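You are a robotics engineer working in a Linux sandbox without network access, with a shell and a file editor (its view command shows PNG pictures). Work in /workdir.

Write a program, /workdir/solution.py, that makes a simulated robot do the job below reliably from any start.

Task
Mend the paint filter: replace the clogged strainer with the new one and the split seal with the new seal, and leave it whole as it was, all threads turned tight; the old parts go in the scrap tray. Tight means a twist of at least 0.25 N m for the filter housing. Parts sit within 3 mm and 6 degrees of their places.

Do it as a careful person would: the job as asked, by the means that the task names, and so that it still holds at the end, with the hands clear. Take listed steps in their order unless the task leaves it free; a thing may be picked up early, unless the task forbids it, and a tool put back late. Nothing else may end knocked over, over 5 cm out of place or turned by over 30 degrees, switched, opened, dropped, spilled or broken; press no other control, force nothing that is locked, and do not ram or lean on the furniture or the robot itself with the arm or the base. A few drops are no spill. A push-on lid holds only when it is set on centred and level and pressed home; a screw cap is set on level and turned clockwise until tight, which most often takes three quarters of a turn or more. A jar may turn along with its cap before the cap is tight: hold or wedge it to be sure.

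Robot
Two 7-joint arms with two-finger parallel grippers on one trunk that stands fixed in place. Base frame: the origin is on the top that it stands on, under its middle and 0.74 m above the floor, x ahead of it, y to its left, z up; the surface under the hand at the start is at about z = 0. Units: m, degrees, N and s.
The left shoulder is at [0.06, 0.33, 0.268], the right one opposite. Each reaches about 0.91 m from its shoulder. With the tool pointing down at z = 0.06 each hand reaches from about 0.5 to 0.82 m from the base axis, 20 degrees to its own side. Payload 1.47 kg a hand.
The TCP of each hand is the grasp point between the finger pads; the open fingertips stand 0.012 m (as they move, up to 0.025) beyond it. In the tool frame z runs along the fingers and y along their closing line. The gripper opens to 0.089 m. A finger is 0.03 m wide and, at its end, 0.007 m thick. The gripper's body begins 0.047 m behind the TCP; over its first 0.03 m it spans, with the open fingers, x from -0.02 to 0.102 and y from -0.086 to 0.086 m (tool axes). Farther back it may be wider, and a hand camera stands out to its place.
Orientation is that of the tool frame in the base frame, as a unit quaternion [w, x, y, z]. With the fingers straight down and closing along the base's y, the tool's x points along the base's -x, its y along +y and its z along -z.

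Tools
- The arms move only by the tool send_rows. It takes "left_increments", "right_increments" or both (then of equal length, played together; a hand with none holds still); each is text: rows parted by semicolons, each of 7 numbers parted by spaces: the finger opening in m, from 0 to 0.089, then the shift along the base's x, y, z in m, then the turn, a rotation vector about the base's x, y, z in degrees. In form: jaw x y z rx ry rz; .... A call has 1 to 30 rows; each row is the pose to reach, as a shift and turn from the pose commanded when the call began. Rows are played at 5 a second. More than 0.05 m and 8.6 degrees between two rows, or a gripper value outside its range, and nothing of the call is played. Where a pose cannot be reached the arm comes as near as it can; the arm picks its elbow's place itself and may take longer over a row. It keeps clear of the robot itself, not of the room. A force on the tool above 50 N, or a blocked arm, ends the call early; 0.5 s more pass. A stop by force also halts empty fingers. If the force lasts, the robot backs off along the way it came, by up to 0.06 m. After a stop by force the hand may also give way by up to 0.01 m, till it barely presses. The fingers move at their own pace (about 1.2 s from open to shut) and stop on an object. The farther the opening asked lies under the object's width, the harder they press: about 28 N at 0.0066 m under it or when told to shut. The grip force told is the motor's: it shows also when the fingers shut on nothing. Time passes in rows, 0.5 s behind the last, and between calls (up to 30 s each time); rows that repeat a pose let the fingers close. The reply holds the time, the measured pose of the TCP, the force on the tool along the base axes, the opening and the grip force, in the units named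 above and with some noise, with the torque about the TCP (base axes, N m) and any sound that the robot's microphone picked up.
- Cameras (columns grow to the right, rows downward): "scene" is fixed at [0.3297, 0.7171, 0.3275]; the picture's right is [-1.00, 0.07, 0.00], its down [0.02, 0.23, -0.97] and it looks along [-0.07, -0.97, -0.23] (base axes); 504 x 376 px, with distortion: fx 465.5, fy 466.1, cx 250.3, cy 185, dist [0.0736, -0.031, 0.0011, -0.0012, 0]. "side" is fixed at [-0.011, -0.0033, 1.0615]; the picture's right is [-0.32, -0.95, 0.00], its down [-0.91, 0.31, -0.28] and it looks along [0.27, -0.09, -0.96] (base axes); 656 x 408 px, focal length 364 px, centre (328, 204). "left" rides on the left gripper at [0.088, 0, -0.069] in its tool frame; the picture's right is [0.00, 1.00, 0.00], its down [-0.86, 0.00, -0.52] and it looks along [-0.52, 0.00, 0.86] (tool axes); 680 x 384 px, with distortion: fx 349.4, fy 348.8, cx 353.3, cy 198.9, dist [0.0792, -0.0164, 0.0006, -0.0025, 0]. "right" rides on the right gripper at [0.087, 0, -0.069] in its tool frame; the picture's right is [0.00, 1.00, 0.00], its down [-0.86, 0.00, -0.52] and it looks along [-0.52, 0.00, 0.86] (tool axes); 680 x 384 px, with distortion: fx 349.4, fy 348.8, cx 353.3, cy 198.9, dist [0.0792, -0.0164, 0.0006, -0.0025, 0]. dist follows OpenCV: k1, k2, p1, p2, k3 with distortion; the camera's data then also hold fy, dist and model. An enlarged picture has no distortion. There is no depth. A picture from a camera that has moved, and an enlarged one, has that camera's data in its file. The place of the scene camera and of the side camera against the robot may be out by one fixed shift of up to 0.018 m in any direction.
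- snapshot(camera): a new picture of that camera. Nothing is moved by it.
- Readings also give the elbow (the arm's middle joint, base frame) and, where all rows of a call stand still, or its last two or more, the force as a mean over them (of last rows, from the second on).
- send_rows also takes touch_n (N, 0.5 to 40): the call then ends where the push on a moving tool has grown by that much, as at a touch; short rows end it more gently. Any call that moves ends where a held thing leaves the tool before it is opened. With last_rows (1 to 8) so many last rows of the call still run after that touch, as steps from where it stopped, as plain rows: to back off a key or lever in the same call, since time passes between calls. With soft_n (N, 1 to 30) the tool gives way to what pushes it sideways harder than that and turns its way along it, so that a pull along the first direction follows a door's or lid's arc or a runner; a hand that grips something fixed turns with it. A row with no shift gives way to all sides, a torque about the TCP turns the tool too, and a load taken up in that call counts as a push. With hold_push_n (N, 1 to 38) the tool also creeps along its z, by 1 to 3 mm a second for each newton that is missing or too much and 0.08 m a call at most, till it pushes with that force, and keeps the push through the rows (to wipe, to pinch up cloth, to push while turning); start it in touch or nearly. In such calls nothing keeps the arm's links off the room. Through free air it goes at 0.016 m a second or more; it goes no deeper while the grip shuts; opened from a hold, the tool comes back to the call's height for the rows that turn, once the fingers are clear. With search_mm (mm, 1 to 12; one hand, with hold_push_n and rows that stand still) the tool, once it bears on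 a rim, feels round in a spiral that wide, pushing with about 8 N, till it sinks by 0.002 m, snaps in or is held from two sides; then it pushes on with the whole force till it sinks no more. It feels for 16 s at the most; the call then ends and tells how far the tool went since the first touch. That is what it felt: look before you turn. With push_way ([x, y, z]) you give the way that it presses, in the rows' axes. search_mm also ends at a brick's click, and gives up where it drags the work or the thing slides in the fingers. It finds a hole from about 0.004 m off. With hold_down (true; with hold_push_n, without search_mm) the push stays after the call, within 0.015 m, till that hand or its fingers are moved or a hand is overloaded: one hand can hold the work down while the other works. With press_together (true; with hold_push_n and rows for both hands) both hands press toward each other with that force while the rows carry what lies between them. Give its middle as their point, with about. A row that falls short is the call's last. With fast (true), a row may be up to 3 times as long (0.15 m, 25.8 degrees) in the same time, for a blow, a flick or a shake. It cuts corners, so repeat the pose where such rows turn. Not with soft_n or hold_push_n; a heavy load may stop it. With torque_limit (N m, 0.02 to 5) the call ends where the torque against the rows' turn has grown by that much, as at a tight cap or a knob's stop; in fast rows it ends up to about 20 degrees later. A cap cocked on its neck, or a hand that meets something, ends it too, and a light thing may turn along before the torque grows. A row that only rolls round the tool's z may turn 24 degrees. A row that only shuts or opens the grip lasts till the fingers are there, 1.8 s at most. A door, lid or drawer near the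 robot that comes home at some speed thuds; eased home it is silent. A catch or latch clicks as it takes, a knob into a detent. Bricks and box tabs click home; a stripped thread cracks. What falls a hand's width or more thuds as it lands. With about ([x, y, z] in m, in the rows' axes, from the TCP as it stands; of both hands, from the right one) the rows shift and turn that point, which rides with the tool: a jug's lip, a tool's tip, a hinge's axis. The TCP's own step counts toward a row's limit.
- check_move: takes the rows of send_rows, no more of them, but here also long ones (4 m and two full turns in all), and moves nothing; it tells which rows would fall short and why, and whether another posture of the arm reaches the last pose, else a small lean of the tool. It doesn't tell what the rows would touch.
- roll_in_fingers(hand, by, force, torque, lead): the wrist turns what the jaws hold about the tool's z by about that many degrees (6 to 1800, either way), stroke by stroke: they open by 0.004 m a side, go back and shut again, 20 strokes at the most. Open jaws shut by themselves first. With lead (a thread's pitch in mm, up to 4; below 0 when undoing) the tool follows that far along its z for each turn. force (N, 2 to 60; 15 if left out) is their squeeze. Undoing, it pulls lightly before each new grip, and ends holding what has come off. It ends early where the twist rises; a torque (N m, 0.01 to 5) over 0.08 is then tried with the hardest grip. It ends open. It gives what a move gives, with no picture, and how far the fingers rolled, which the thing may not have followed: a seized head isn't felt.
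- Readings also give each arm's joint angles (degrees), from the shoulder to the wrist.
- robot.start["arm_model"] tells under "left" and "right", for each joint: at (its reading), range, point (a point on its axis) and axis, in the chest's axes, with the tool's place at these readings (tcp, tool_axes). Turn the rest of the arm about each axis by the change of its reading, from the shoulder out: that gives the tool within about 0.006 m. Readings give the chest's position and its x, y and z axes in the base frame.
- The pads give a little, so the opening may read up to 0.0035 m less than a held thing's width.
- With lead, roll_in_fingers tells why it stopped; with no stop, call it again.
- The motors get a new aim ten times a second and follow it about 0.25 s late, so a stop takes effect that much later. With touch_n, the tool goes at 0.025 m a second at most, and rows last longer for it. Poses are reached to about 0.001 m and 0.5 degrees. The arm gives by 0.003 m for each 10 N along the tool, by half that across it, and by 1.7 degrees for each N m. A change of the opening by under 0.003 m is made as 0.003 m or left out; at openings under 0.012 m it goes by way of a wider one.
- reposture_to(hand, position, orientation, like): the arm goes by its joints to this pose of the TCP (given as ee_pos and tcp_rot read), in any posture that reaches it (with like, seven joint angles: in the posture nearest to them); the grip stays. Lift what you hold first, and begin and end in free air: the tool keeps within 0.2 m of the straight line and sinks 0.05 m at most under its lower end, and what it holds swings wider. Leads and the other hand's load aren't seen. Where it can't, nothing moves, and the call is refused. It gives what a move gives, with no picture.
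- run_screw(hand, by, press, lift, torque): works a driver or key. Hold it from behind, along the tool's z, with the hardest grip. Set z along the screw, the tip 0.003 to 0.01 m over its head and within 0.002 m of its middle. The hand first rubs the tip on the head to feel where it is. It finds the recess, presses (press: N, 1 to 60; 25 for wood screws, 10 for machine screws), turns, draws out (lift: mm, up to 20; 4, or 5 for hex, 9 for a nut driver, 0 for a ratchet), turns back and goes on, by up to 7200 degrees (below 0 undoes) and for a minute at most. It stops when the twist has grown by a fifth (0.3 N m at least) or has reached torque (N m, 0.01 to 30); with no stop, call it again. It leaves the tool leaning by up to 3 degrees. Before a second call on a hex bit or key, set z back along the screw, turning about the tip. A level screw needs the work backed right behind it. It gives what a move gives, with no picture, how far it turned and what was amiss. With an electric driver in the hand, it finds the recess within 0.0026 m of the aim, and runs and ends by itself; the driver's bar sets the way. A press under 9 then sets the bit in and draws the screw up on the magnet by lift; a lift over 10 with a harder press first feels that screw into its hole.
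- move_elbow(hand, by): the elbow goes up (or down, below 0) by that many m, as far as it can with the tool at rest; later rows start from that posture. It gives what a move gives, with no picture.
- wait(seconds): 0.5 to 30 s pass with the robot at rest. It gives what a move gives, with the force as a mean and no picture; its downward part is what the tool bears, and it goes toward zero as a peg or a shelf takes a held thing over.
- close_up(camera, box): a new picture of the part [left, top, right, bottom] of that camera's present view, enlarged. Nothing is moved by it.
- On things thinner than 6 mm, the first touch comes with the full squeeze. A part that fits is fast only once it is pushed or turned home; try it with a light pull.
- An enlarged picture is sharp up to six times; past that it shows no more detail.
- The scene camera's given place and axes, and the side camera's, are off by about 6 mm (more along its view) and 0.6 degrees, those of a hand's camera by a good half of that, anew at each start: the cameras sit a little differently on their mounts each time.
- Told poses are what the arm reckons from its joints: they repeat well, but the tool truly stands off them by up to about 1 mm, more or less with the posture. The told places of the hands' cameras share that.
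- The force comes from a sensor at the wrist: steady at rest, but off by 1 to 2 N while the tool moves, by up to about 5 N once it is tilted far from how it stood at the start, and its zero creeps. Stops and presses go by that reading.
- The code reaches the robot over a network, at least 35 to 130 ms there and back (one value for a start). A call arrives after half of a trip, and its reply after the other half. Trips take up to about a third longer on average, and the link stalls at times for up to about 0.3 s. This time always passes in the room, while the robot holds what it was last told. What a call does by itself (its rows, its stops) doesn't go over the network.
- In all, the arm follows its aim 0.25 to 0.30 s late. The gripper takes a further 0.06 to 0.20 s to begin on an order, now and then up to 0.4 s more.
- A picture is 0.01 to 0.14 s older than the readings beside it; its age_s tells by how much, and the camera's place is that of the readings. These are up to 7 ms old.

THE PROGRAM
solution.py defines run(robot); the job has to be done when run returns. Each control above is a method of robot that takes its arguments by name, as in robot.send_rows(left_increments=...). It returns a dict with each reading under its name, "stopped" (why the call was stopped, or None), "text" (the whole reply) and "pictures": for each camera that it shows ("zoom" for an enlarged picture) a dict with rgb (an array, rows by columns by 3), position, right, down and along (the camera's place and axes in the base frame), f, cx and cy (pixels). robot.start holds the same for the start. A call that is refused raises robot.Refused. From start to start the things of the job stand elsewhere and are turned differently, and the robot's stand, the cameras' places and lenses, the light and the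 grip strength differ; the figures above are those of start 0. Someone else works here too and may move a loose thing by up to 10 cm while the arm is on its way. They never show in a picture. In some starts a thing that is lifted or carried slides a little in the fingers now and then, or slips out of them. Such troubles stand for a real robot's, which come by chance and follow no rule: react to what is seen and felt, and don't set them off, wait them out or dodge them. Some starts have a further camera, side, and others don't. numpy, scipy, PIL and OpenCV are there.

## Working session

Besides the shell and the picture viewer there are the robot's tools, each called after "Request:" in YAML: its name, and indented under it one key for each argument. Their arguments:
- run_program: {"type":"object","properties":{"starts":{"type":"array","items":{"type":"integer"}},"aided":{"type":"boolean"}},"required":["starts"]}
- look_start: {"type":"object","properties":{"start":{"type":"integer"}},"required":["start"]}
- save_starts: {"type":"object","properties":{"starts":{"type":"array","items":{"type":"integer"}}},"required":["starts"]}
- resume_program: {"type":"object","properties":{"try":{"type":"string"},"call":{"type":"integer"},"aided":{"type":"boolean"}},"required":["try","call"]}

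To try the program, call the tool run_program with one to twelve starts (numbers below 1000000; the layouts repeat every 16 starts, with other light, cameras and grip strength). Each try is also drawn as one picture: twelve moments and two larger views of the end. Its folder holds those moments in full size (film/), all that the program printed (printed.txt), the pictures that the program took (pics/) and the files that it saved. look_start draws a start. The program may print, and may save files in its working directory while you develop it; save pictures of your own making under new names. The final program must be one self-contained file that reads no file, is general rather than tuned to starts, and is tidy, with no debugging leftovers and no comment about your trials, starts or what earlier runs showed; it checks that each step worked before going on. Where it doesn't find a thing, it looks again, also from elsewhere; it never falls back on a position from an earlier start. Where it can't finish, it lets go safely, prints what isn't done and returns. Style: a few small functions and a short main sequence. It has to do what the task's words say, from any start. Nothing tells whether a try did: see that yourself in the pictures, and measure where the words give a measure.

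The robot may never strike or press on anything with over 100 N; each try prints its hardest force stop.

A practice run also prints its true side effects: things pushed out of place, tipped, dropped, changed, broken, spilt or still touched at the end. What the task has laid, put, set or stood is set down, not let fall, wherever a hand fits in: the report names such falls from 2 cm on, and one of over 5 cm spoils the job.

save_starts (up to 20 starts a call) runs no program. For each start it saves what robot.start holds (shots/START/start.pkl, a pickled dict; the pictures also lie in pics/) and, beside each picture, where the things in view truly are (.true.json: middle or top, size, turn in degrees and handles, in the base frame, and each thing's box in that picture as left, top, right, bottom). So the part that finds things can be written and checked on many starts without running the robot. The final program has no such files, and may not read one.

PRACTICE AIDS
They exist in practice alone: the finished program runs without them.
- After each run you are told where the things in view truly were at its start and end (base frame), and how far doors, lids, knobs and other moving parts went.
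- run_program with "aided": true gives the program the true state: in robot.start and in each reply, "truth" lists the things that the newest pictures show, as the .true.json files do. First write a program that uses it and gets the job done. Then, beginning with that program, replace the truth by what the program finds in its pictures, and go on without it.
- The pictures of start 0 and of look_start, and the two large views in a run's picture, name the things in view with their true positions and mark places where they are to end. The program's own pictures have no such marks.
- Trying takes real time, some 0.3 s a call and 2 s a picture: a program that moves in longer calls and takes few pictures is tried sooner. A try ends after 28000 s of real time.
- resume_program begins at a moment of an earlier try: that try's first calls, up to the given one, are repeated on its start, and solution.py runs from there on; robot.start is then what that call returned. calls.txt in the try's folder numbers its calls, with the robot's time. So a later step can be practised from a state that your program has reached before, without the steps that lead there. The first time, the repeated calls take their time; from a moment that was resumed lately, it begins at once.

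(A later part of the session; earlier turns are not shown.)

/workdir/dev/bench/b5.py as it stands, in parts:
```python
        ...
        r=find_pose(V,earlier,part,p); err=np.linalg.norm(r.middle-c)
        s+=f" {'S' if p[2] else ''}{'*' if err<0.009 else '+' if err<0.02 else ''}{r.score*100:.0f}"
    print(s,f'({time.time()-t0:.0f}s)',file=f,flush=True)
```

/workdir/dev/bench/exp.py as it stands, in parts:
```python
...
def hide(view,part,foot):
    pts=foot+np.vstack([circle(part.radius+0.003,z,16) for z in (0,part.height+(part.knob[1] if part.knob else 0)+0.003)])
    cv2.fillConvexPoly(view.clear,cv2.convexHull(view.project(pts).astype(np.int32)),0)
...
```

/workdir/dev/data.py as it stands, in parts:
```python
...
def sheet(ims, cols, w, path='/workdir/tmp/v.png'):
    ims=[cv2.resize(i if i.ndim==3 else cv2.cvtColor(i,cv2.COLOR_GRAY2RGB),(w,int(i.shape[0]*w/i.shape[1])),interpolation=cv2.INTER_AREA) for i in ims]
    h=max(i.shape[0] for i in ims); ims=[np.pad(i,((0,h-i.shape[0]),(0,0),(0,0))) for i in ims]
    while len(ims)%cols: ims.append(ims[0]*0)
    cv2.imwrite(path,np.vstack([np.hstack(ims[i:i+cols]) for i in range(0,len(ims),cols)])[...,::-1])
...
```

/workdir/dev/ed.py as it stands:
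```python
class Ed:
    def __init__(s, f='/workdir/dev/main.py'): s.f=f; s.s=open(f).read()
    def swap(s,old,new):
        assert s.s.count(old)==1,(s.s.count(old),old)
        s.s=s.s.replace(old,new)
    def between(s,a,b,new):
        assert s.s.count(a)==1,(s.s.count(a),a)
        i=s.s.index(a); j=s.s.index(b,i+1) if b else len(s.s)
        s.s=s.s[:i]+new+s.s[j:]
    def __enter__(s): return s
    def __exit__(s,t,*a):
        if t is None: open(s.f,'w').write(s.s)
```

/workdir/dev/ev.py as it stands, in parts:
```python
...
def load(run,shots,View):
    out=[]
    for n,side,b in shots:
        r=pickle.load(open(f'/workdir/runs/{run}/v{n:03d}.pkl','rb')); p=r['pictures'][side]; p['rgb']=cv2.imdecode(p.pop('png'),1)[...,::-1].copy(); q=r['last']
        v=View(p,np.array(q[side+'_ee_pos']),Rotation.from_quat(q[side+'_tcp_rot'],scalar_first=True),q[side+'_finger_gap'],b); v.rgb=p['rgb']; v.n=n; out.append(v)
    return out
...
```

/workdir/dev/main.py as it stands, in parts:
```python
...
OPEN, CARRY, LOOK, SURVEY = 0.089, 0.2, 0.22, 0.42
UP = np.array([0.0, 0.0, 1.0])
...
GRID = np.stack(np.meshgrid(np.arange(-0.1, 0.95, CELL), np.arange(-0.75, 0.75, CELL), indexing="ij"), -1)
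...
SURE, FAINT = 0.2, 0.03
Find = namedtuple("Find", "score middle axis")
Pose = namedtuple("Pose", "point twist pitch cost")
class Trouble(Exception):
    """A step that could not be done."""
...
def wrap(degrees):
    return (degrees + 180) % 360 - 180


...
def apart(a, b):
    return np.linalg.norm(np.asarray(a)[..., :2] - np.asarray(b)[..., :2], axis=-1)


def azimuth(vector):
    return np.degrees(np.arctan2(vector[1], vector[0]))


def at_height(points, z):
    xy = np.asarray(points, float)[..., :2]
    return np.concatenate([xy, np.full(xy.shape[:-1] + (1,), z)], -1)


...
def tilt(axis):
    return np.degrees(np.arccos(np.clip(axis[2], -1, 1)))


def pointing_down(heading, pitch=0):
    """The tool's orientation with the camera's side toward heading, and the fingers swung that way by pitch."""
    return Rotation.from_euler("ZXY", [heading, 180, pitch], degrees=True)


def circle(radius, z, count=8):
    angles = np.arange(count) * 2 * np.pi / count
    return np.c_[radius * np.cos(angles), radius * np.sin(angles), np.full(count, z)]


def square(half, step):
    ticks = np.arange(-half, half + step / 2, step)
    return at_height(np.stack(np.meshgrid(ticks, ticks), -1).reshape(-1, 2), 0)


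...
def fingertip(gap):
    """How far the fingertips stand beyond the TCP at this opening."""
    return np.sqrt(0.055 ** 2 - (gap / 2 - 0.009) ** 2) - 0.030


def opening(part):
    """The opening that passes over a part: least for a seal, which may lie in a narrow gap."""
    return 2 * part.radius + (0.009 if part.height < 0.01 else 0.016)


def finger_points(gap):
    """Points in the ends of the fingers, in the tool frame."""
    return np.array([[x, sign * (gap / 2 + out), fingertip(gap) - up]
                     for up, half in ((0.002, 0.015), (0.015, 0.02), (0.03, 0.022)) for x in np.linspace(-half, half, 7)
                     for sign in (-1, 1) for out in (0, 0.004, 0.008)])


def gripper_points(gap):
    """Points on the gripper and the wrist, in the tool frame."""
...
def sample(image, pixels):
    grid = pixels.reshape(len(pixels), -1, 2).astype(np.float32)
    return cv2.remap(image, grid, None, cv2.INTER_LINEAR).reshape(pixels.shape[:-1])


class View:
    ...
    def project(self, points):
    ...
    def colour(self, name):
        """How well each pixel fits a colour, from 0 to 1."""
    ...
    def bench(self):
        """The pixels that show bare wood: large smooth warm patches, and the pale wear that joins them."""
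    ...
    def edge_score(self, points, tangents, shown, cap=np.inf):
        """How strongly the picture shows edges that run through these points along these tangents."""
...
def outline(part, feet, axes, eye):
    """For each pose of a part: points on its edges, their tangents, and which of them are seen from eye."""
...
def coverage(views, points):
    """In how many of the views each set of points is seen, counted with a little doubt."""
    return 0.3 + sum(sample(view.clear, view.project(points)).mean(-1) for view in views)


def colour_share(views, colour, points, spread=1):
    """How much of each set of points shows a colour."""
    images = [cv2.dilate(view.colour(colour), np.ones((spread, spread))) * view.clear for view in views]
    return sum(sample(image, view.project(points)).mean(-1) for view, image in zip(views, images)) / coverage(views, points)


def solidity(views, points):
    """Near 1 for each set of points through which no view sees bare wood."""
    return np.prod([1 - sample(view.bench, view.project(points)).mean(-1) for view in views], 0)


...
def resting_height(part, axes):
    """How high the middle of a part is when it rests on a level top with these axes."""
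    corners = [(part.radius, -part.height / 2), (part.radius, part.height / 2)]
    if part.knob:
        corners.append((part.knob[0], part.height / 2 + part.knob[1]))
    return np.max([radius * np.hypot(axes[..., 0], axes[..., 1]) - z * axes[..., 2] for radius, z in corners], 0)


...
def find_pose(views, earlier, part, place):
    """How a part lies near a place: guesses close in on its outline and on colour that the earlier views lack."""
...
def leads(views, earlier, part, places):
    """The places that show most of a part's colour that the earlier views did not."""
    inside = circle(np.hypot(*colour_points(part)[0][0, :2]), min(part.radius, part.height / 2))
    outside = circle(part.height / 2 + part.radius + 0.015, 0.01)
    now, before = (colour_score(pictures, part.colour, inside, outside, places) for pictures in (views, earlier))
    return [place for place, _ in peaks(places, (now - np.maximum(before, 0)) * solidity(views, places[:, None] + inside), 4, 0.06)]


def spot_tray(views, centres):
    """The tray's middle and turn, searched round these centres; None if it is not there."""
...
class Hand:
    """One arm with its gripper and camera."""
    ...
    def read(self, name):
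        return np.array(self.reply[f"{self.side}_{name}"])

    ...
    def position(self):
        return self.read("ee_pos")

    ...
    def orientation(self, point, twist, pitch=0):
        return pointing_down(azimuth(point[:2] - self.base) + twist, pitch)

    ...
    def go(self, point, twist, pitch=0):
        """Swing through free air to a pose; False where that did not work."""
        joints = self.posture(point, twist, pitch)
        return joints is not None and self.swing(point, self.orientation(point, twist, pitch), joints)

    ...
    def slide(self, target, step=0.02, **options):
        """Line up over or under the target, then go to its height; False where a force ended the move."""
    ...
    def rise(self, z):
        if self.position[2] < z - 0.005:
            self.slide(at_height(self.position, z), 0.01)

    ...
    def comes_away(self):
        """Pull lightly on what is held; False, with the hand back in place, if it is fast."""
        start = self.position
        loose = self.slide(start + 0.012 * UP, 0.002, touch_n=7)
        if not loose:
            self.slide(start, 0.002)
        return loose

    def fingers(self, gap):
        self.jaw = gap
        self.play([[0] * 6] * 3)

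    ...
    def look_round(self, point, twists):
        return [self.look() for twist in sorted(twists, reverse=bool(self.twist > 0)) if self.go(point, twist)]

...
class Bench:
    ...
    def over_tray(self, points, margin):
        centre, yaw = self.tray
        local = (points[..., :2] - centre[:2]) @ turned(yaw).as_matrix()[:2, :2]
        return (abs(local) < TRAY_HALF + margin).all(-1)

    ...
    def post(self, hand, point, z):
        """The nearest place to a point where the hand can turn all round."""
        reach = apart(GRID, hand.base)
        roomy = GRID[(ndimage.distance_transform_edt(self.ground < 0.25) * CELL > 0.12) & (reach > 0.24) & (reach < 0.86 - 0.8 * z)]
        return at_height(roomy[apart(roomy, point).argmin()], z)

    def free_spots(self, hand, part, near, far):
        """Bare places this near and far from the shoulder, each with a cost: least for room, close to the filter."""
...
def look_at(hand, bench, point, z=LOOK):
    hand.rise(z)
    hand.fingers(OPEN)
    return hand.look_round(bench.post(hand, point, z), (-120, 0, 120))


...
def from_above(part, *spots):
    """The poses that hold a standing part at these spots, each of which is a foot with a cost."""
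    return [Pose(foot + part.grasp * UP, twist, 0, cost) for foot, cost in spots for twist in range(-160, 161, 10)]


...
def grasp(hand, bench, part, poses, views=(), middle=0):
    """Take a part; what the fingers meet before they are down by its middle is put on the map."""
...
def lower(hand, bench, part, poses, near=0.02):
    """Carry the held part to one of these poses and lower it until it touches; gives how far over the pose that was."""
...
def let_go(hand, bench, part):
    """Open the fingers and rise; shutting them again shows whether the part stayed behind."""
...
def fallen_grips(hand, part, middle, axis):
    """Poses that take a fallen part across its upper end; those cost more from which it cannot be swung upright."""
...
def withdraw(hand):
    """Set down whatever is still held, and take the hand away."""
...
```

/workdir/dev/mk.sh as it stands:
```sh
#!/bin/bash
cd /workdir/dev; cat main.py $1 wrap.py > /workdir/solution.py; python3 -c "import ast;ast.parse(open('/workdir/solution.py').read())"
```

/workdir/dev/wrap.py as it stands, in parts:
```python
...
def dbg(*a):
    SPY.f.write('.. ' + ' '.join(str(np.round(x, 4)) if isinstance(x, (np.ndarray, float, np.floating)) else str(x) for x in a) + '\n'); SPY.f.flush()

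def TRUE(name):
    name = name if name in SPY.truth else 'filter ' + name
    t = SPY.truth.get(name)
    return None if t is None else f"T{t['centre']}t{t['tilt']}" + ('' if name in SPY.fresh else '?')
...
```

```bash
cd /workdir/dev && python3 - <<'E'
from ed import Ed
with Ed() as e:
    e.swap('''        self.colour = cache(self.colour)
''','''        self.colours = {}
''')
    e.swap("from functools import cache, cached_property","from functools import cached_property")
    e.swap('''        red, green = np.moveaxis(self.chroma, -1, 0)
''','''        if name in self.colours:
            return self.colours[name]
        red, green = np.moveaxis(self.chroma, -1, 0)
''')
    e.swap("return np.clip(fits[name], 0, 1)","return self.colours.setdefault(name, np.clip(fits[name], 0, 1))")
    e.swap('''        """How strongly the picture shows edges that run through these points along these tangents."""''',
           '''        """How strongly the picture shows edges through these points along these tangents, and what share it sees."""''')
    e.swap('''        return (np.minimum(contrast, cap) * sample(self.clear, pixels) * shown).sum(-1) / shown.sum(-1)
''','''        weights = sample(self.clear, pixels) * shown / shown.sum(-1, keepdims=True)
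        return (np.minimum(contrast, cap) * weights).sum(-1), weights.sum(-1)
''')
    e.swap("scores = view.edge_score(*outline(part, foot + shifts, UP, view.eye))","scores, _ = view.edge_score(*outline(part, foot + shifts, UP, view.eye))")
    e.between('def coverage(','def solidity(','''def colour_share(views, colour, points, spread=1):
    """How much of each set of points shows a colour."""
    total, seen = 0, 0.3
    for view in views:
        pixels = view.project(points)
        total += sample(cv2.dilate(view.colour(colour), np.ones((spread, spread))) * view.clear, pixels).mean(-1)
        seen += sample(view.clear, pixels).mean(-1)
    return total / seen


''')
    e.swap('''            edges = sum(view.edge_score(*outline(part, feet, axes, view.eye), 0.35) / 0.35 for view in views)
            scores *= (edges / coverage(views, points)) ** 2
''','''            edges, seen = np.sum([view.edge_score(*outline(part, feet, axes, view.eye), CLEAR_EDGE) for view in views], 0)
            scores *= (edges / CLEAR_EDGE / (seen + 0.3)) ** 2
''')
    e.swap("SURE, FAINT = 0.2, 0.03","CLEAR_EDGE, SURE, FAINT = 0.35, 0.2, 0.03")
E
cd bench; python3 - <<'E'
s=open('b5.py').read()
s=s.replace("        s+=f\" {'S'","        if err>0.02 and r.score>0.2: F.append(crop(V,part,r,f\"{part.name[:7]} z{g['z']:.1f} {g['run'][-2:]} s{r.score*100:.0f}\"))\n        s+=f\" {'S'")
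s=s.replace("sel=[g","F=[]\nsel=[g")+"pickle.dump(F,open(f'/workdir/tmp/b5_{k}.pkl','wb'))\n"
open('b5.py','w').write(s)
open('exp.py','a').write('''
def crop(V,part,r,text):
    u=max(V,key=lambda v:sample(cv2.erode(v.clear,np.ones((30,30))),v.project(r.middle[None]))[0]+0.5*sample(v.clear,v.project(r.middle[None]))[0]); p=u.project(r.middle); h=int((190 if part.height>0.05 else 130)*0.3/np.linalg.norm(u.eye-r.middle)); k=200/h
    im=cv2.resize(cv2.getRectSubPix(u.rgb,(h,h),tuple(map(float,p))),(200,200),interpolation=cv2.INTER_CUBIC)
    pts,_,sh=outline(part,(r.middle-r.axis*part.height/2)[None],r.axis[None],u.eye)
    for q in (u.project(pts[sh])-p)*k+99.5: cv2.circle(im,(int(round(q[0])),int(round(q[1]))),1,(0,255,0),-1)
    cv2.putText(im,text,(2,14),0,0.45,(255,255,0),1); return im
''')
E
(for k in 0 1; do OMP_NUM_THREADS=1 python3 b5.py $k core "clogged strainer" retainer "split seal" & done; wait); sort /workdir/tmp/b5_?.txt | awk '{printf "%s;", $0; if (NR%2==0) print ""}' | sed -E 's/ +/ /g; s/\([0-9]+s\)//g'; python3 -c "
from exp import *
F=sum((pickle.load(open(f'/workdir/tmp/b5_{k}.pkl','rb')) for k in (0,1)),[]); print(len(F)); data.sheet(F[:54],9,200)"
```

```text
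clogged s z0.2 17 t 90 h 13 d0.00 *28 9 9 2 S0 ;clogged s z0.2 24 t 90 h 13 d0.00 *48 5 8 11 S14 ;
clogged s z0.2 25 t 0 h 35 d0.00 *47 12 12 12 S14 ;clogged s z0.2 25 t 90 h 13 d0.00 *38 9 13 *38 S7 ;
clogged s z0.2 27 t 90 h 13 d0.00 *45 13 12 5 S10 ;clogged s z0.2 29 t 90 h 13 d0.03 *22 17 4 9 S0 ;
clogged s z0.2 31 t 90 h 13 d0.00 *34 17 12 17 S15 ;clogged s z0.2 50 t 0 h106 d0.00 2 4 12 11 S*26 ;
clogged s z0.2 52 t 90 h 17 d0.07 *45 1 16 10 S0 ;clogged s z0.2 64 t 0 h 39 d0.03 1 *33 5 2 S0 ;
clogged s z0.4 17 t 90 h 13 d0.06 *38 9 11 9 S11 ;clogged s z0.4 24 t 90 h 13 d0.07 *48 3 9 16 S7 ;
clogged s z0.4 25 t 0 h 35 d0.00 *40 14 4 14 S17 ;clogged s z0.4 25 t 90 h 13 d0.06 *54 15 14 10 S19 ;
clogged s z0.4 27 t 90 h 13 d0.06 *54 19 10 13 S17 ;clogged s z0.4 29 t 90 h 13 d0.07 *43 14 19 0 S7 ;
clogged s z0.4 50 t 0 h106 d0.00 9 7 13 6 S*26 ;core z0.2 17 t 0 h 48 d0.31 24 5 25 10 S9 ;
core z0.2 24 t 0 h 48 d0.00 *60 17 18 7 S7 ;core z0.2 25 t 90 h 8 d0.04 *54 20 9 3 S3 ;
core z0.2 27 t 0 h 48 d0.04 20 *62 18 20 S7 ;core z0.2 29 t 90 h 8 d0.00 *58 25 10 20 S7 ;
core z0.2 31 t 90 h 8 d0.06 *59 *59 11 9 S25 ;core z0.2 49 t 90 h 8 d0.02 *49 *49 12 11 S18 ;
core z0.2 49 t180 h 48 d0.00 *64 3 5 4 S19 ;core z0.2 49 t180 h 48 d0.01 *63 11 3 5 S15 ;
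core z0.2 50 t 0 h104 d0.00 3 13 3 6 S+16 ;core z0.2 50 t 0 h104 d0.05 6 20 4 25 S+28 ;
core z0.2 52 t 0 h 48 d0.02 *63 22 18 23 S6 ;core z0.2 52 t 90 h 8 d0.03 *66 25 *66 2 S11 ;
core z0.2 53 t 0 h 48 d0.01 *65 13 13 11 S2 ;core z0.2 64 t 90 h 8 d0.09 *47 *47 9 *46 S7 ;
core z0.4 24 t 0 h 48 d0.00 *63 24 28 26 S24 ;core z0.4 25 t 90 h 8 d0.05 *63 42 42 34 S25 ;
core z0.4 27 t 0 h 48 d0.04 *65 32 33 28 S22 ;core z0.4 29 t 90 h 8 d0.03 *67 17 33 33 S23 ;
core z0.4 31 t 90 h 8 d0.06 *54 16 47 44 S35 ;core z0.4 49 t 90 h 8 d0.16 44 11 45 8 S20 ;
core z0.4 49 t180 h 48 d0.05 *47 10 8 5 S21 ;core z0.4 49 t180 h 48 d0.07 *50 10 8 5 S21 ;
core z0.4 50 t 0 h104 d0.00 13 5 8 16 S+38 ;core z0.4 50 t 0 h104 d0.09 17 15 19 8 S27 ;
core z0.4 64 t 90 h 8 d0.23 54 19 11 14 S17 ;retainer z0.2 17 t 90 h 14 d0.00 *53 26 S0 ;
retainer z0.2 24 t180 h 11 d0.00 *74 S6 ;retainer z0.2 25 t140 h 13 d0.02 +35 22 6 4 S0 ;
retainer z0.2 27 t180 h 11 d0.00 *73 10 15 6 S0 ;retainer z0.2 29 t 90 h 14 d0.00 *54 13 3 16 S0 ;
retainer z0.2 31 t 89 h 14 d0.08 *27 21 S1 ;retainer z0.2 52 t 0 h 11 d0.01 *59 S0 ;
retainer z0.2 52 t 90 h 14 d0.08 *48 2 6 4 S0 ;retainer z0.2 53 t 0 h 11 d0.01 *55 S7 ;
retainer z0.2 53 t 90 h 14 d0.13 *46 S1 ;retainer z0.2 54 t 0 h 11 d0.08 *53 11 10 10 S0 ;
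retainer z0.2 54 t 0 h 11 d0.09 *52 4 7 8 S0 ;retainer z0.4 17 t 90 h 14 d0.09 *51 17 16 7 S0 ;
retainer z0.4 24 t180 h 11 d0.00 *74 16 15 14 S11 ;retainer z0.4 25 t140 h 13 d0.08 *38 5 5 7 S0 ;
retainer z0.4 27 t180 h 11 d0.00 *73 19 13 24 S0 ;retainer z0.4 29 t 90 h 14 d0.06 *55 15 13 9 S0 ;
split sea z0.2 17 t 0 h 5 d0.02 *43 5 3 3 S2 ;split sea z0.2 24 t 0 h 5 d0.00 *34 18 8 2 S1 ;
split sea z0.2 25 t 0 h 5 d0.00 *39 14 2 12 S0 ;split sea z0.2 27 t 0 h 5 d0.01 *37 2 9 4 S1 ;
split sea z0.2 29 t 0 h 5 d0.02 *39 11 10 3 S0 ;split sea z0.2 52 t 34 h 22 d0.04 *64 11 4 1 S1 ;
split sea z0.2 53 t 0 h 9 d0.00 *72 5 7 7 S0 ;split sea z0.2 54 t 0 h 9 d0.00 *75 17 4 11 S0 ;
split sea z0.4 17 t 0 h 5 d0.02 *37 13 12 8 S3 ;split sea z0.4 24 t 0 h 5 d0.00 *31 10 9 3 S2 ;
split sea z0.4 27 t 0 h 5 d0.01 *30 7 16 4 S1 ;39
```

View /workdir/tmp/v.png

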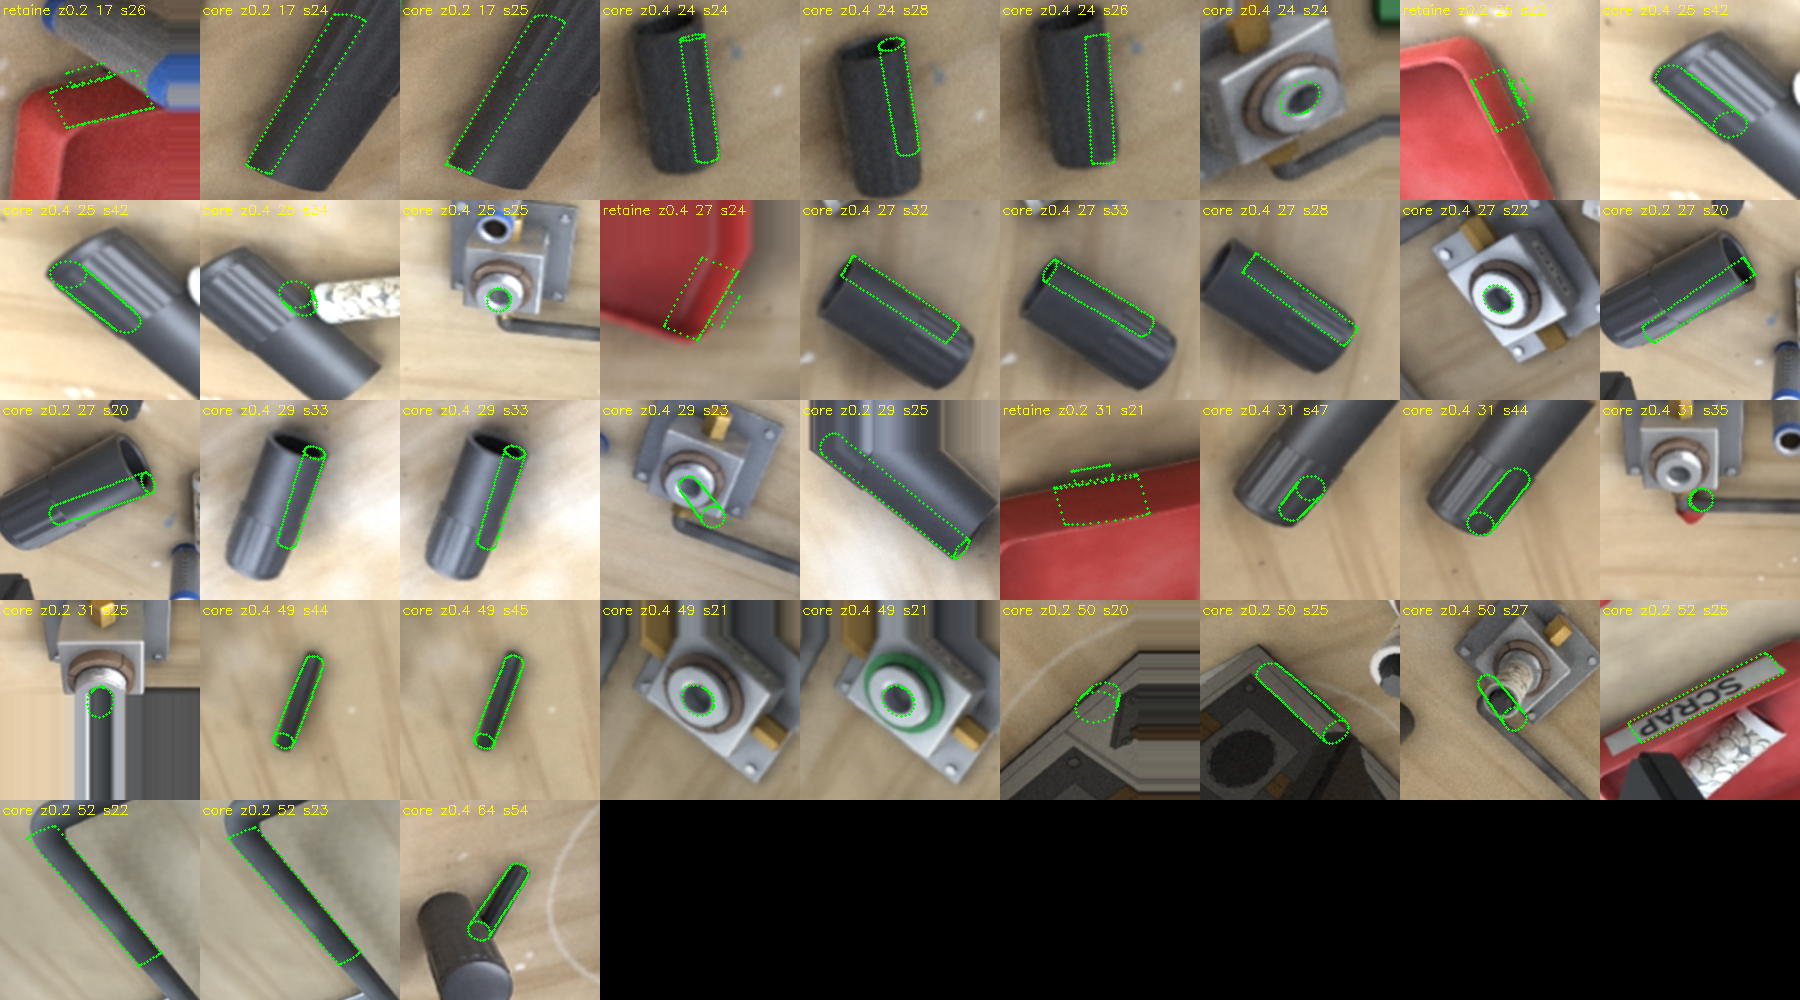

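```bash
cd /workdir/dev && python3 - <<'E'
from ed import Ed
with Ed() as e:
    e.between('# edges: the least score','OLD_STRAINER =','''# edges: the least score of its outline where it stands; sure: the score of a pose that leaves no doubt.
Part = namedtuple("Part", "name colour radius bore height knob seat entry grasp edges sure")
HOUSING = Part("housing", "dark", 0.025, 0.019, 0.110, (0.018, 0.0035), 0.060, 0.071, 0.090, 0.17, 0.2)
RETAINER = Part("retainer", "red", 0.014, 0.009, 0.016, (0.0065, 0.006), 0.141, 0.151, 0.027, 0.3, 0.33)
CORE = Part("core", "dark", 0.008, 0, 0.094, None, 0.056, 0.071, 0.090, 0.26, 0.36)
NEW_STRAINER = Part("new strainer", "blue", 0.013, 0.0088, 0.070, None, 0.071, 0.151, 0.064, 0.26, 0.21)
NEW_SEAL = Part("new seal", "green", 0.026, 0.019, 0.009, None, 0.051, 0.071, 0.0238, 0.26, 0.26)
''')
    e.swap("CLEAR_EDGE, SURE, FAINT = 0.35, 0.2, 0.03","CLEAR_EDGE, FAINT = 0.35, 0.03")
    e.swap('Find = namedtuple("Find", "score middle axis")','Find = namedtuple("Find", "score middle axis floor")')
    e.swap("return Find(scores.max(), middle, axis)","return Find(scores.max(), middle, axis, place[2])")
    e.swap("from functools import cached_property\n","from functools import cached_property\nfrom itertools import product\n")
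    e.swap('''        self.axis = self.feet[HOUSING]
''','''        self.axis, self.guesses = self.feet[HOUSING], []
''')
    e.swap("return pose.cost + clash + awkward + 1e-5","return pose.cost + clash + 2 * awkward + 1e-5")
    e.between('def look_at(','def from_above(','''def look_at(hand, bench, part, point, z=LOOK, twists=range(-150, 151, 60)):
    """Views from all round a point, with the other parts that stand on the bench left out."""
    hand.rise(z)
    hand.fingers(OPEN)
    views = hand.look_round(bench.post(hand, point, z), twists)
    for view, (other, foot) in product(views, bench.feet.items()):
        if other is not part and foot[2] < 0.01:
            view.hide(foot + np.vstack([circle(other.radius + 0.004, level) for level in (0, other.height + 0.008)]))
    return views


def search(hand, bench, part):
    """Look ever wider for a part that may have fallen or been moved; gives how it lies, and the views."""
    last, finds = bench.feet[part], []
    earlier = () if part in (NEW_SEAL, NEW_STRAINER) else bench.views
    for lookout, z in [(last, LOOK), *((last + shift, SURVEY) for shift in (0, *circle(0.25, 0, 4)))]:
        views = look_at(hand, bench, part, lookout, z)
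        area = at_height(GRID[(bench.ground < 0.1) & (apart(GRID, hand.position) < 1.2 * z)], 0)
        rough = [find_pose(views, earlier, part, place) for place in leads(views, earlier, part, area) + [at_height(bench.axis, part.seat)]]
        find = max(rough, key=lambda find: find.score * all(apart(find.middle, seen.middle) > 0.03 for seen in finds))
        dbg('far', part.name, z, np.round([f.score for f in rough], 2), find.middle, TRUE(part.name))
        if z != LOOK or apart(find.middle, lookout) > 0.05:
            views = look_at(hand, bench, part, find.middle)
            find = find_pose(views, earlier, part, at_height(bench.axis if find.floor else find.middle, find.floor))
        dbg('near', part.name, find.score, find.middle, tilt(find.axis), azimuth(find.axis), TRUE(part.name))
        if find.score > part.sure:
            return find, views
        finds.append(find)
    find = max(finds, key=lambda find: find.score / 2 ** sum(apart(find.middle, guess) < 0.03 for guess in bench.guesses))
    if find.score < FAINT:
        raise Trouble(f"the {part.name} was not found")
    bench.guesses.append(find.middle)
    dbg('weak', part.name, find.score, find.middle)
    return find, ()


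def locate(hand, bench, part, in_doubt):
    """Measure where the foot of a part is; gives its axis and the views."""
    guess = bench.feet[part]
    if not in_doubt:
        if apart(guess, bench.axis) < 0.005:
            return UP, ()
        views = look_at(hand, bench, part, guess, twists=(-120, 0, 120))
        foot = spot(views, part, guess + square(0.02, 0.004))
        dbg('locate', part.name, 'guess', guess, foot, len(views), TRUE(part.name))
        if foot is not None:
            bench.feet[part] = foot
            return UP, views
    find, views = search(hand, bench, part)
    foot = find.middle - find.axis * part.height / 2
    if np.radians(tilt(find.axis)) * (part.height + part.radius) < 0.009:
        upright = spot(views, part, at_height(foot, find.floor)[None]) if views and abs(foot[2] - find.floor) < 0.007 else None
        bench.feet[part] = foot if upright is None else upright
        return UP, views
    bench.feet[part] = foot
    return find.axis, views


''')
    e.swap("spot_tray(look_at(hand, bench, centre), ","spot_tray(look_at(hand, bench, None, centre, twists=(-120, 0, 120)), ")
    e.swap('''    there = hand.slide(target + 0.008 * UP, 0.005, touch_n=6) and hand.slide(target, 0.002, touch_n=6)
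    tips = hand.position + hand.tool.apply(finger_points(hand.jaw))
    if there or tips[:, 2].min() < middle:
''','''    untouched = hand.slide(target + 0.008 * UP, 0.005, touch_n=6) and hand.slide(target, 0.002, touch_n=6)
    tips = hand.position + hand.tool.apply(finger_points(hand.jaw))
    if untouched and hand.position[2] < target[2] + 0.004 or tips[:, 2].min() < middle:
''')
    e.between('def fallen_grips(','def withdraw(','''def setting_down(part, middle, axis):
    """The pitch and the TCP's height that set down a part held this way, upright or else flat, and whether upright."""
    pitches = np.arange(-30, 91)
    tools = Rotation.from_euler("XY", [[180, pitch] for pitch in pitches], degrees=True)
    axes = tools.apply(axis)
    heights = resting_height(part, axes) - tools.apply(middle)[:, 2]
    clearances = heights + (tools.as_matrix()[:, 2] @ gripper_points(2 * part.radius).T).min(1)
    leans = np.arccos(axes[:, 2] if part.knob else abs(axes[:, 2]))
    stands = leans < 0.6 * np.arctan2(part.radius, part.height / 2)
    best = (np.where(stands, leans, 1 + abs(leans - np.pi / 2)) - 200 * np.minimum(clearances - 0.002, 0)).argmin()
    return pitches[best], heights[best], stands[best]


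def side_grips(hand, part, middle, axis):
    """Poses that take a part across its axis; those cost more from which it cannot be swung upright."""
    levels = np.linspace(-1, 1, 5) * (part.height / 2 - 0.01) if part.height > 0.05 else [0.016 - part.height / 2]
    headings = range(0, 360, 20) if abs(axis[2]) > 0.96 else (azimuth(axis), azimuth(-axis))
    for level, heading, pitch in product(levels, headings, (-30, -15, 0, 15, 30, 45)):
        tool = pointing_down(heading, pitch)
        tip = middle + level * axis + tool.apply(0.012 * UP)
        tip[2] = max(tip[2], 0.002 + 0.015 * np.sin(np.radians(abs(pitch))))
        point = tip - tool.apply(fingertip(2 * part.radius) * UP)
        held = tool.inv().apply([middle - point, axis])
        if held[0, 2] - resting_height(part, held[1]) > -0.042:
            cost = 0.003 * abs(pitch + 15) + 2 * abs(abs(level) - 0.2 * part.height) + 0.5 * (not setting_down(part, *held)[2])
            yield Pose(point, wrap(heading - azimuth(point[:2] - hand.base)), pitch, cost)


def stand_up(hand, bench, part, axis, views):
    """Take a part that has fallen or is hard to reach, and set it down in the open: upright, if the grip allows."""
    middle = bench.feet[part] + axis * part.height / 2
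    if not (grasp(hand, bench, part, side_grips(hand, part, middle, axis), views, middle[2]) and hand.comes_away()):
        return
    pitch, height, _ = setting_down(part, *hand.tool.inv().apply([middle + 0.012 * UP - hand.position, axis]))
    dbg('tip', part.name, pitch, height, _)
    lower(hand, bench, part, [Pose(at_height(spot, height), twist, pitch, cost)
                              for spot, cost in bench.free_spots(hand, part, 0.38, 0.58)[::3] for twist in (-90, -65, 65, 90)])
    let_go(hand, bench, part)
    hand.rise(CARRY + 0.07)
    hand.go(hand.position, np.sign(hand.twist) * 90)


def move(hand, bench, part, put):
    """Take a part and put it somewhere, starting afresh whenever it was missed, lost or misplaced."""
    for attempt in range(14):
        try:
            axis, views = locate(hand, bench, part, in_doubt=attempt > 0)
            foot = bench.feet[part]
            if attempt > 4 and put is scrap and bench.over_tray(foot + axis * part.height / 2, -0.012):
                return
            if axis is not UP or not 0.215 < apart(foot, hand.base) < 0.69:
                stand_up(hand, bench, part, axis, views)
            elif grasp(hand, bench, part, from_above(part, (foot, 0)), views) and put(hand, bench, part):
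                return
        except Slipped:
            bench.feet[part] = at_height(hand.position, 0)
            dbg('slipped', part.name, hand.position)
        hand.fingers(opening(part))
    raise Trouble(f"the {part.name} could not be put in its place")


''')
E
cd bench; cat > b6.py <<'E'
from exp import *
import glob,types
st=pickle.load(open(sorted(glob.glob('/workdir/shots/*/start.pkl'))[0],'rb'))
h=Hand(types.SimpleNamespace(start=st),'left')
for part in (HOUSING,RETAINER,CORE,NEW_STRAINER,NEW_SEAL):
    for t in (0,20,90,110,140,180):
        if t>90 and not part.knob: continue
        axis=np.array([np.sin(np.radians(t)),0,np.cos(np.radians(t))]); m=np.array([0.4,0.1,resting_height(part,axis)]); t0=time.time()
        G=sorted(side_grips(h,part,m,axis),key=lambda p:p.cost); s=f'{part.name:13}{t:4} n={len(G):3} {time.time()-t0:.1f}s'
        for p in G[:2]:
            tool=h.orientation(p.point,p.twist,p.pitch); held=tool.inv().apply([m-p.point,axis]); a,b,c=setting_down(part,*held)
            s+=f' | c{p.cost:.2f} pitch{p.pitch} mid{np.round(held[0,[0,2]]*1000)} -> {a} h{b*1000:.0f} {c} tilt{tilt(pointing_down(0,a).apply(held[1])):.0f}'
        print(s)
E
python3 b6.py; cat /tmp/g.py | head -30
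```

```text
housing         0 n=216 0.1s | c0.00 pitch-15 mid[ 6. 32.] -> -15 h88 True tilt0 | c0.00 pitch-15 mid[ 6. 32.] -> -15 h88 True tilt0
housing        20 n= 25 0.0s | c0.00 pitch-15 mid[-2. 33.] -> 5 h88 True tilt0 | c0.00 pitch-15 mid[13. 29.] -> -30 h89 True tilt5
housing        90 n= 46 0.0s | c0.00 pitch-15 mid[22.  5.] -> 75 h35 True tilt0 | c0.00 pitch-15 mid[-22.  16.] -> 75 h80 True tilt0
housing       110 n= 43 0.0s | c0.00 pitch-15 mid[22. 13.] -> 82 h39 True tilt13 | c0.00 pitch-15 mid[-22.   9.] -> 90 h79 True tilt5
housing       140 n= 33 0.0s | c0.50 pitch-15 mid[18. 24.] -> 35 h34 False tilt90 | c0.50 pitch-15 mid[-10.  31.] -> 90 h55 False tilt115
housing       180 n=216 0.1s | c0.50 pitch-15 mid[ 6. 32.] -> 75 h28 False tilt90 | c0.50 pitch-15 mid[ 6. 32.] -> 75 h28 False tilt90
retainer        0 n=108 0.0s | c0.01 pitch-15 mid[ 2. 22.] -> -14 h30 True tilt1 | c0.01 pitch-15 mid[ 2. 22.] -> -14 h30 True tilt1
retainer       20 n= 12 0.0s | c0.01 pitch-15 mid[-1. 21.] -> 5 h29 True tilt0 | c0.01 pitch-15 mid[ 5. 19.] -> -21 h31 True tilt14
retainer       90 n= 12 0.0s | c0.01 pitch-15 mid[-7. 18.] -> 50 h30 True tilt25 | c0.05 pitch-30 mid[-4. 22.] -> 41 h31 True tilt19
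retainer      110 n= 12 0.0s | c0.01 pitch-15 mid[-7. 16.] -> 73 h24 True tilt22 | c0.05 pitch-30 mid[-5. 20.] -> 50 h30 True tilt30
retainer      140 n= 12 0.0s | c0.51 pitch-15 mid[-4. 16.] -> 28 h31 False tilt97 | c0.51 pitch-15 mid[ 6. 14.] -> -30 h31 False tilt125
retainer      180 n=108 0.0s | c0.51 pitch-15 mid[ 1. 16.] -> 17 h30 False tilt148 | c0.51 pitch-15 mid[ 1. 16.] -> 17 h30 False tilt148
core            0 n=342 0.2s | c0.00 pitch-15 mid[ 5. 31.] -> -15 h78 True tilt0 | c0.00 pitch-15 mid[ 5. 31.] -> -15 h78 True tilt0
core           20 n= 42 0.0s | c0.00 pitch-15 mid[-2. 31.] -> 5 h78 True tilt0 | c0.00 pitch-15 mid[11. 28.] -> -30 h77 True tilt5
core           90 n= 58 0.0s | c0.00 pitch-15 mid[20. 17.] -> 75 h32 True tilt0 | c0.00 pitch-15 mid[-15.  27.] -> 75 h69 True tilt180
new strainer    0 n=522 0.2s | c0.00 pitch-15 mid[-3.  1.] -> -15 h35 True tilt0 | c0.00 pitch-15 mid[-3.  1.] -> -15 h35 True tilt0
new strainer   20 n= 54 0.0s | c0.00 pitch-15 mid[1. 0.] -> 5 h35 True tilt0 | c0.00 pitch-15 mid[-7.  3.] -> -30 h35 True tilt5
new strainer   90 n= 60 0.0s | c0.00 pitch-15 mid[13. 14.] -> 74 h26 True tilt1 | c0.00 pitch-15 mid[-11.  20.] -> 75 h51 True tilt180
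new seal        0 n=108 0.1s | c0.02 pitch-15 mid[ 3. 23.] -> -14 h28 True tilt1 | c0.02 pitch-15 mid[ 3. 23.] -> -14 h28 True tilt1
new seal       20 n= 12 0.0s | c0.02 pitch-15 mid[-1. 22.] -> 5 h26 True tilt0 | c0.02 pitch-15 mid[ 7. 20.] -> -26 h29 True tilt9
new seal       90 n= 12 0.0s | c0.02 pitch-15 mid[-11.  13.] -> 61 h27 True tilt14 | c0.06 pitch-30 mid[-10.  16.] -> 72 h24 True tilt12
import sys,time; sys.path.insert(0,'/workdir/dev')
from data import *
import main; from main import *
main.dbg=lambda *a: None
for run in RUNS:
    R=load(run); T=alltruth(R); V=views(R[:11],View); t=time.time(); b=Bench(V)
    print(run[4:].ljust(8),[None if f is None else round(float(apart(f,T[p.name if p.name in T else 'filter '+p.name]['centre']))*1000,1) for p,f in b.feet.items()], np.round((b.tray[0]-T['scrap tray']['centre'])[:2]*1000), wrap(2*(b.tray[1]-T['scrap tray']['yaw']))/2, round(time.time()-t,1))/workdir/dev/main.py:825: RuntimeWarning: invalid value encountered in arccos
  leans = np.arccos(axes[:, 2] if part.knob else abs(axes[:, 2]))
```

```bash
cd /workdir/dev && python3 - <<'E'
from ed import Ed
with Ed() as e:
    e.between('def setting_down(','def side_grips(','''def setting_down(part, middle, axis):
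    """The pitch and the TCP's height that set down a part held this way, upright or else flat, and a cost."""
    pitches = np.arange(-30, 91)
    tools = Rotation.from_euler("XY", [[180, pitch] for pitch in pitches], degrees=True)
    axes = tools.apply(axis)
    heights = resting_height(part, axes) - tools.apply(middle)[:, 2]
    drops = np.maximum(0.001 - heights - (tools.as_matrix()[:, 2] @ gripper_points(2 * part.radius).T).min(1), 0)
    leans = np.arctan2(apart(axes, UP), axes[:, 2] if part.knob else abs(axes[:, 2]))
    stands = (leans < 0.6 * np.arctan2(part.radius, part.height / 2)) & (drops < 0.003)
    costs = np.where(stands, leans + 100 * drops, 1.2 + abs(leans - np.pi / 2) + 30 * drops)
    return pitches[costs.argmin()], (heights + drops)[costs.argmin()], costs.min()


''')
    e.swap('''            cost = 0.003 * abs(pitch + 15) + 2 * abs(abs(level) - 0.2 * part.height) + 0.5 * (not setting_down(part, *held)[2])
''','''            _, height, cost = setting_down(part, *held)
            cost = 0.4 * cost + 0.003 * abs(pitch + 15) + 3 * abs(height - 0.7 * part.height)
''')
E
cd bench; sed -i 's/{c} tilt/{c:.1f} tilt/' b6.py; python3 b6.py; python3 /tmp/g.py
```

```text
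housing         0 n=216 0.1s | c0.03 pitch-15 mid[ 6. 32.] -> -15 h88 0.0 tilt0 | c0.03 pitch-15 mid[ 6. 32.] -> -15 h88 0.0 tilt0
housing        20 n= 25 0.0s | c0.03 pitch-15 mid[-2. 33.] -> 5 h88 0.0 tilt0 | c0.07 pitch-15 mid[13. 29.] -> -30 h89 0.1 tilt5
housing        90 n= 46 0.0s | c0.01 pitch-15 mid[-22.  16.] -> 75 h80 0.0 tilt0 | c0.05 pitch0 mid[-23.  11.] -> 90 h78 0.0 tilt0
housing       110 n= 43 0.0s | c0.04 pitch-15 mid[-22.   9.] -> 90 h79 0.1 tilt5 | c0.05 pitch-30 mid[-22.  15.] -> 80 h79 0.0 tilt0
housing       140 n= 33 0.0s | c0.61 pitch-15 mid[37. 36.] -> 35 h34 1.2 tilt90 | c0.61 pitch-15 mid[18. 24.] -> 35 h34 1.2 tilt90
housing       180 n=216 0.1s | c0.63 pitch-15 mid[12. 54.] -> 75 h28 1.2 tilt90 | c0.63 pitch-15 mid[12. 54.] -> 75 h28 1.2 tilt90
retainer        0 n=108 0.1s | c0.06 pitch-15 mid[ 2. 22.] -> -15 h30 0.0 tilt0 | c0.06 pitch-15 mid[ 2. 22.] -> -15 h30 0.0 tilt0
retainer       20 n= 12 0.0s | c0.05 pitch-15 mid[-1. 21.] -> 5 h29 0.0 tilt0 | c0.10 pitch-30 mid[ 1. 21.] -> -10 h29 0.0 tilt0
retainer       90 n= 12 0.0s | c0.19 pitch-15 mid[-7. 18.] -> 56 h28 0.3 tilt19 | c0.21 pitch-30 mid[-4. 22.] -> 44 h30 0.3 tilt16
retainer      110 n= 12 0.0s | c0.19 pitch-15 mid[-7. 16.] -> 73 h24 0.4 tilt22 | c0.27 pitch-30 mid[-5. 20.] -> 55 h28 0.4 tilt25
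retainer      140 n= 12 0.0s | c0.54 pitch-15 mid[-4. 16.] -> 35 h30 1.2 tilt90 | c0.59 pitch-30 mid[-2. 19.] -> 20 h33 1.2 tilt90
retainer      180 n=108 0.1s | c0.60 pitch-15 mid[ 1. 16.] -> 73 h24 1.4 tilt92 | c0.60 pitch-15 mid[ 1. 16.] -> 73 h24 1.4 tilt92
core            0 n=342 0.2s | c0.02 pitch-15 mid[-0. 13.] -> -15 h60 0.0 tilt0 | c0.02 pitch-15 mid[-0. 13.] -> -15 h60 0.0 tilt0
core           20 n= 42 0.0s | c0.02 pitch-15 mid[ 0. 13.] -> 5 h60 0.0 tilt0 | c0.04 pitch-15 mid[-2. 31.] -> 5 h78 0.0 tilt0
core           90 n= 58 0.0s | c0.01 pitch-15 mid[-15.  27.] -> 75 h69 0.0 tilt180 | c0.01 pitch-15 mid[-15.  27.] -> 75 h69 0.0 tilt0
new strainer    0 n=522 0.3s | c0.00 pitch-15 mid[-0. 13.] -> -15 h47 0.0 tilt0 | c0.00 pitch-15 mid[-0. 13.] -> -15 h47 0.0 tilt0
new strainer   20 n= 54 0.0s | c0.00 pitch-15 mid[-0. 13.] -> 5 h48 0.0 tilt0 | c0.03 pitch-15 mid[-1. 25.] -> 5 h60 0.0 tilt0
new strainer   90 n= 60 0.0s | c0.01 pitch-15 mid[-11.  20.] -> 75 h51 0.0 tilt180 | c0.01 pitch-15 mid[-11.  20.] -> 75 h51 0.0 tilt0
new seal        0 n=108 0.1s | c0.06 pitch-15 mid[ 3. 23.] -> -15 h27 0.0 tilt0 | c0.06 pitch-15 mid[ 3. 23.] -> -15 h27 0.0 tilt0
new seal       20 n= 12 0.0s | c0.06 pitch-15 mid[-1. 22.] -> 5 h26 0.0 tilt0 | c0.10 pitch-30 mid[ 2. 22.] -> -10 h26 0.0 tilt0
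new seal       90 n= 12 0.0s | c0.13 pitch-15 mid[-11.  13.] -> 64 h25 0.2 tilt11 | c0.17 pitch-30 mid[-10.  16.] -> 70 h24 0.2 tilt10
start0   [3.3, 6.6, 3.0] [4. 4.] 0.0 4.6
start17  [3.6, 3.8, 3.4] [0. 5.] 0.0 4.9
start2   [4.6, 1.6, 1.5] [-1. -1.] 0.0 4.8
start19  [0.9, 2.2, 3.3] [ 3. -4.] 0.0 4.6
start4   [2.0, 0.3, 1.3] [0. 2.] -1.0 5.5
start21  [3.7, 4.8, 2.2] [ 4. -2.] 1.0 4.7
start22  [1.6, 1.0, 2.5] [ 2. -5.] 0.0 4.1
start7   [1.3, 2.2, 2.1] [-3. -1.] 0.0 5.0
start8   [6.2, 6.0, 3.9] [-1. -3.] 1.0 4.7
start9   [3.2, 2.4, 3.0] [ 3. -3.] 0.0 5.0
start10  [1.6, 3.0, 1.0] [ 3. -4.] 0.0 4.6
start11  [1.5, 1.4, 1.8] [ 2. -1.] 2.0 4.7
start12  [0.7, 1.5, 1.3] [-1.  2.] 1.0 4.3
start13  [3.9, 3.1, 2.6] [1. 2.] 0.0 4.5
start14  [0.7, 1.2, 3.0] [4. 2.] 0.0 4.8
start15  [5.2, 2.6, 4.7] [2. 0.] 0.0 4.5
```

```bash
cd /workdir && dev/mk.sh slipper.py
```

```text
(no output)
```

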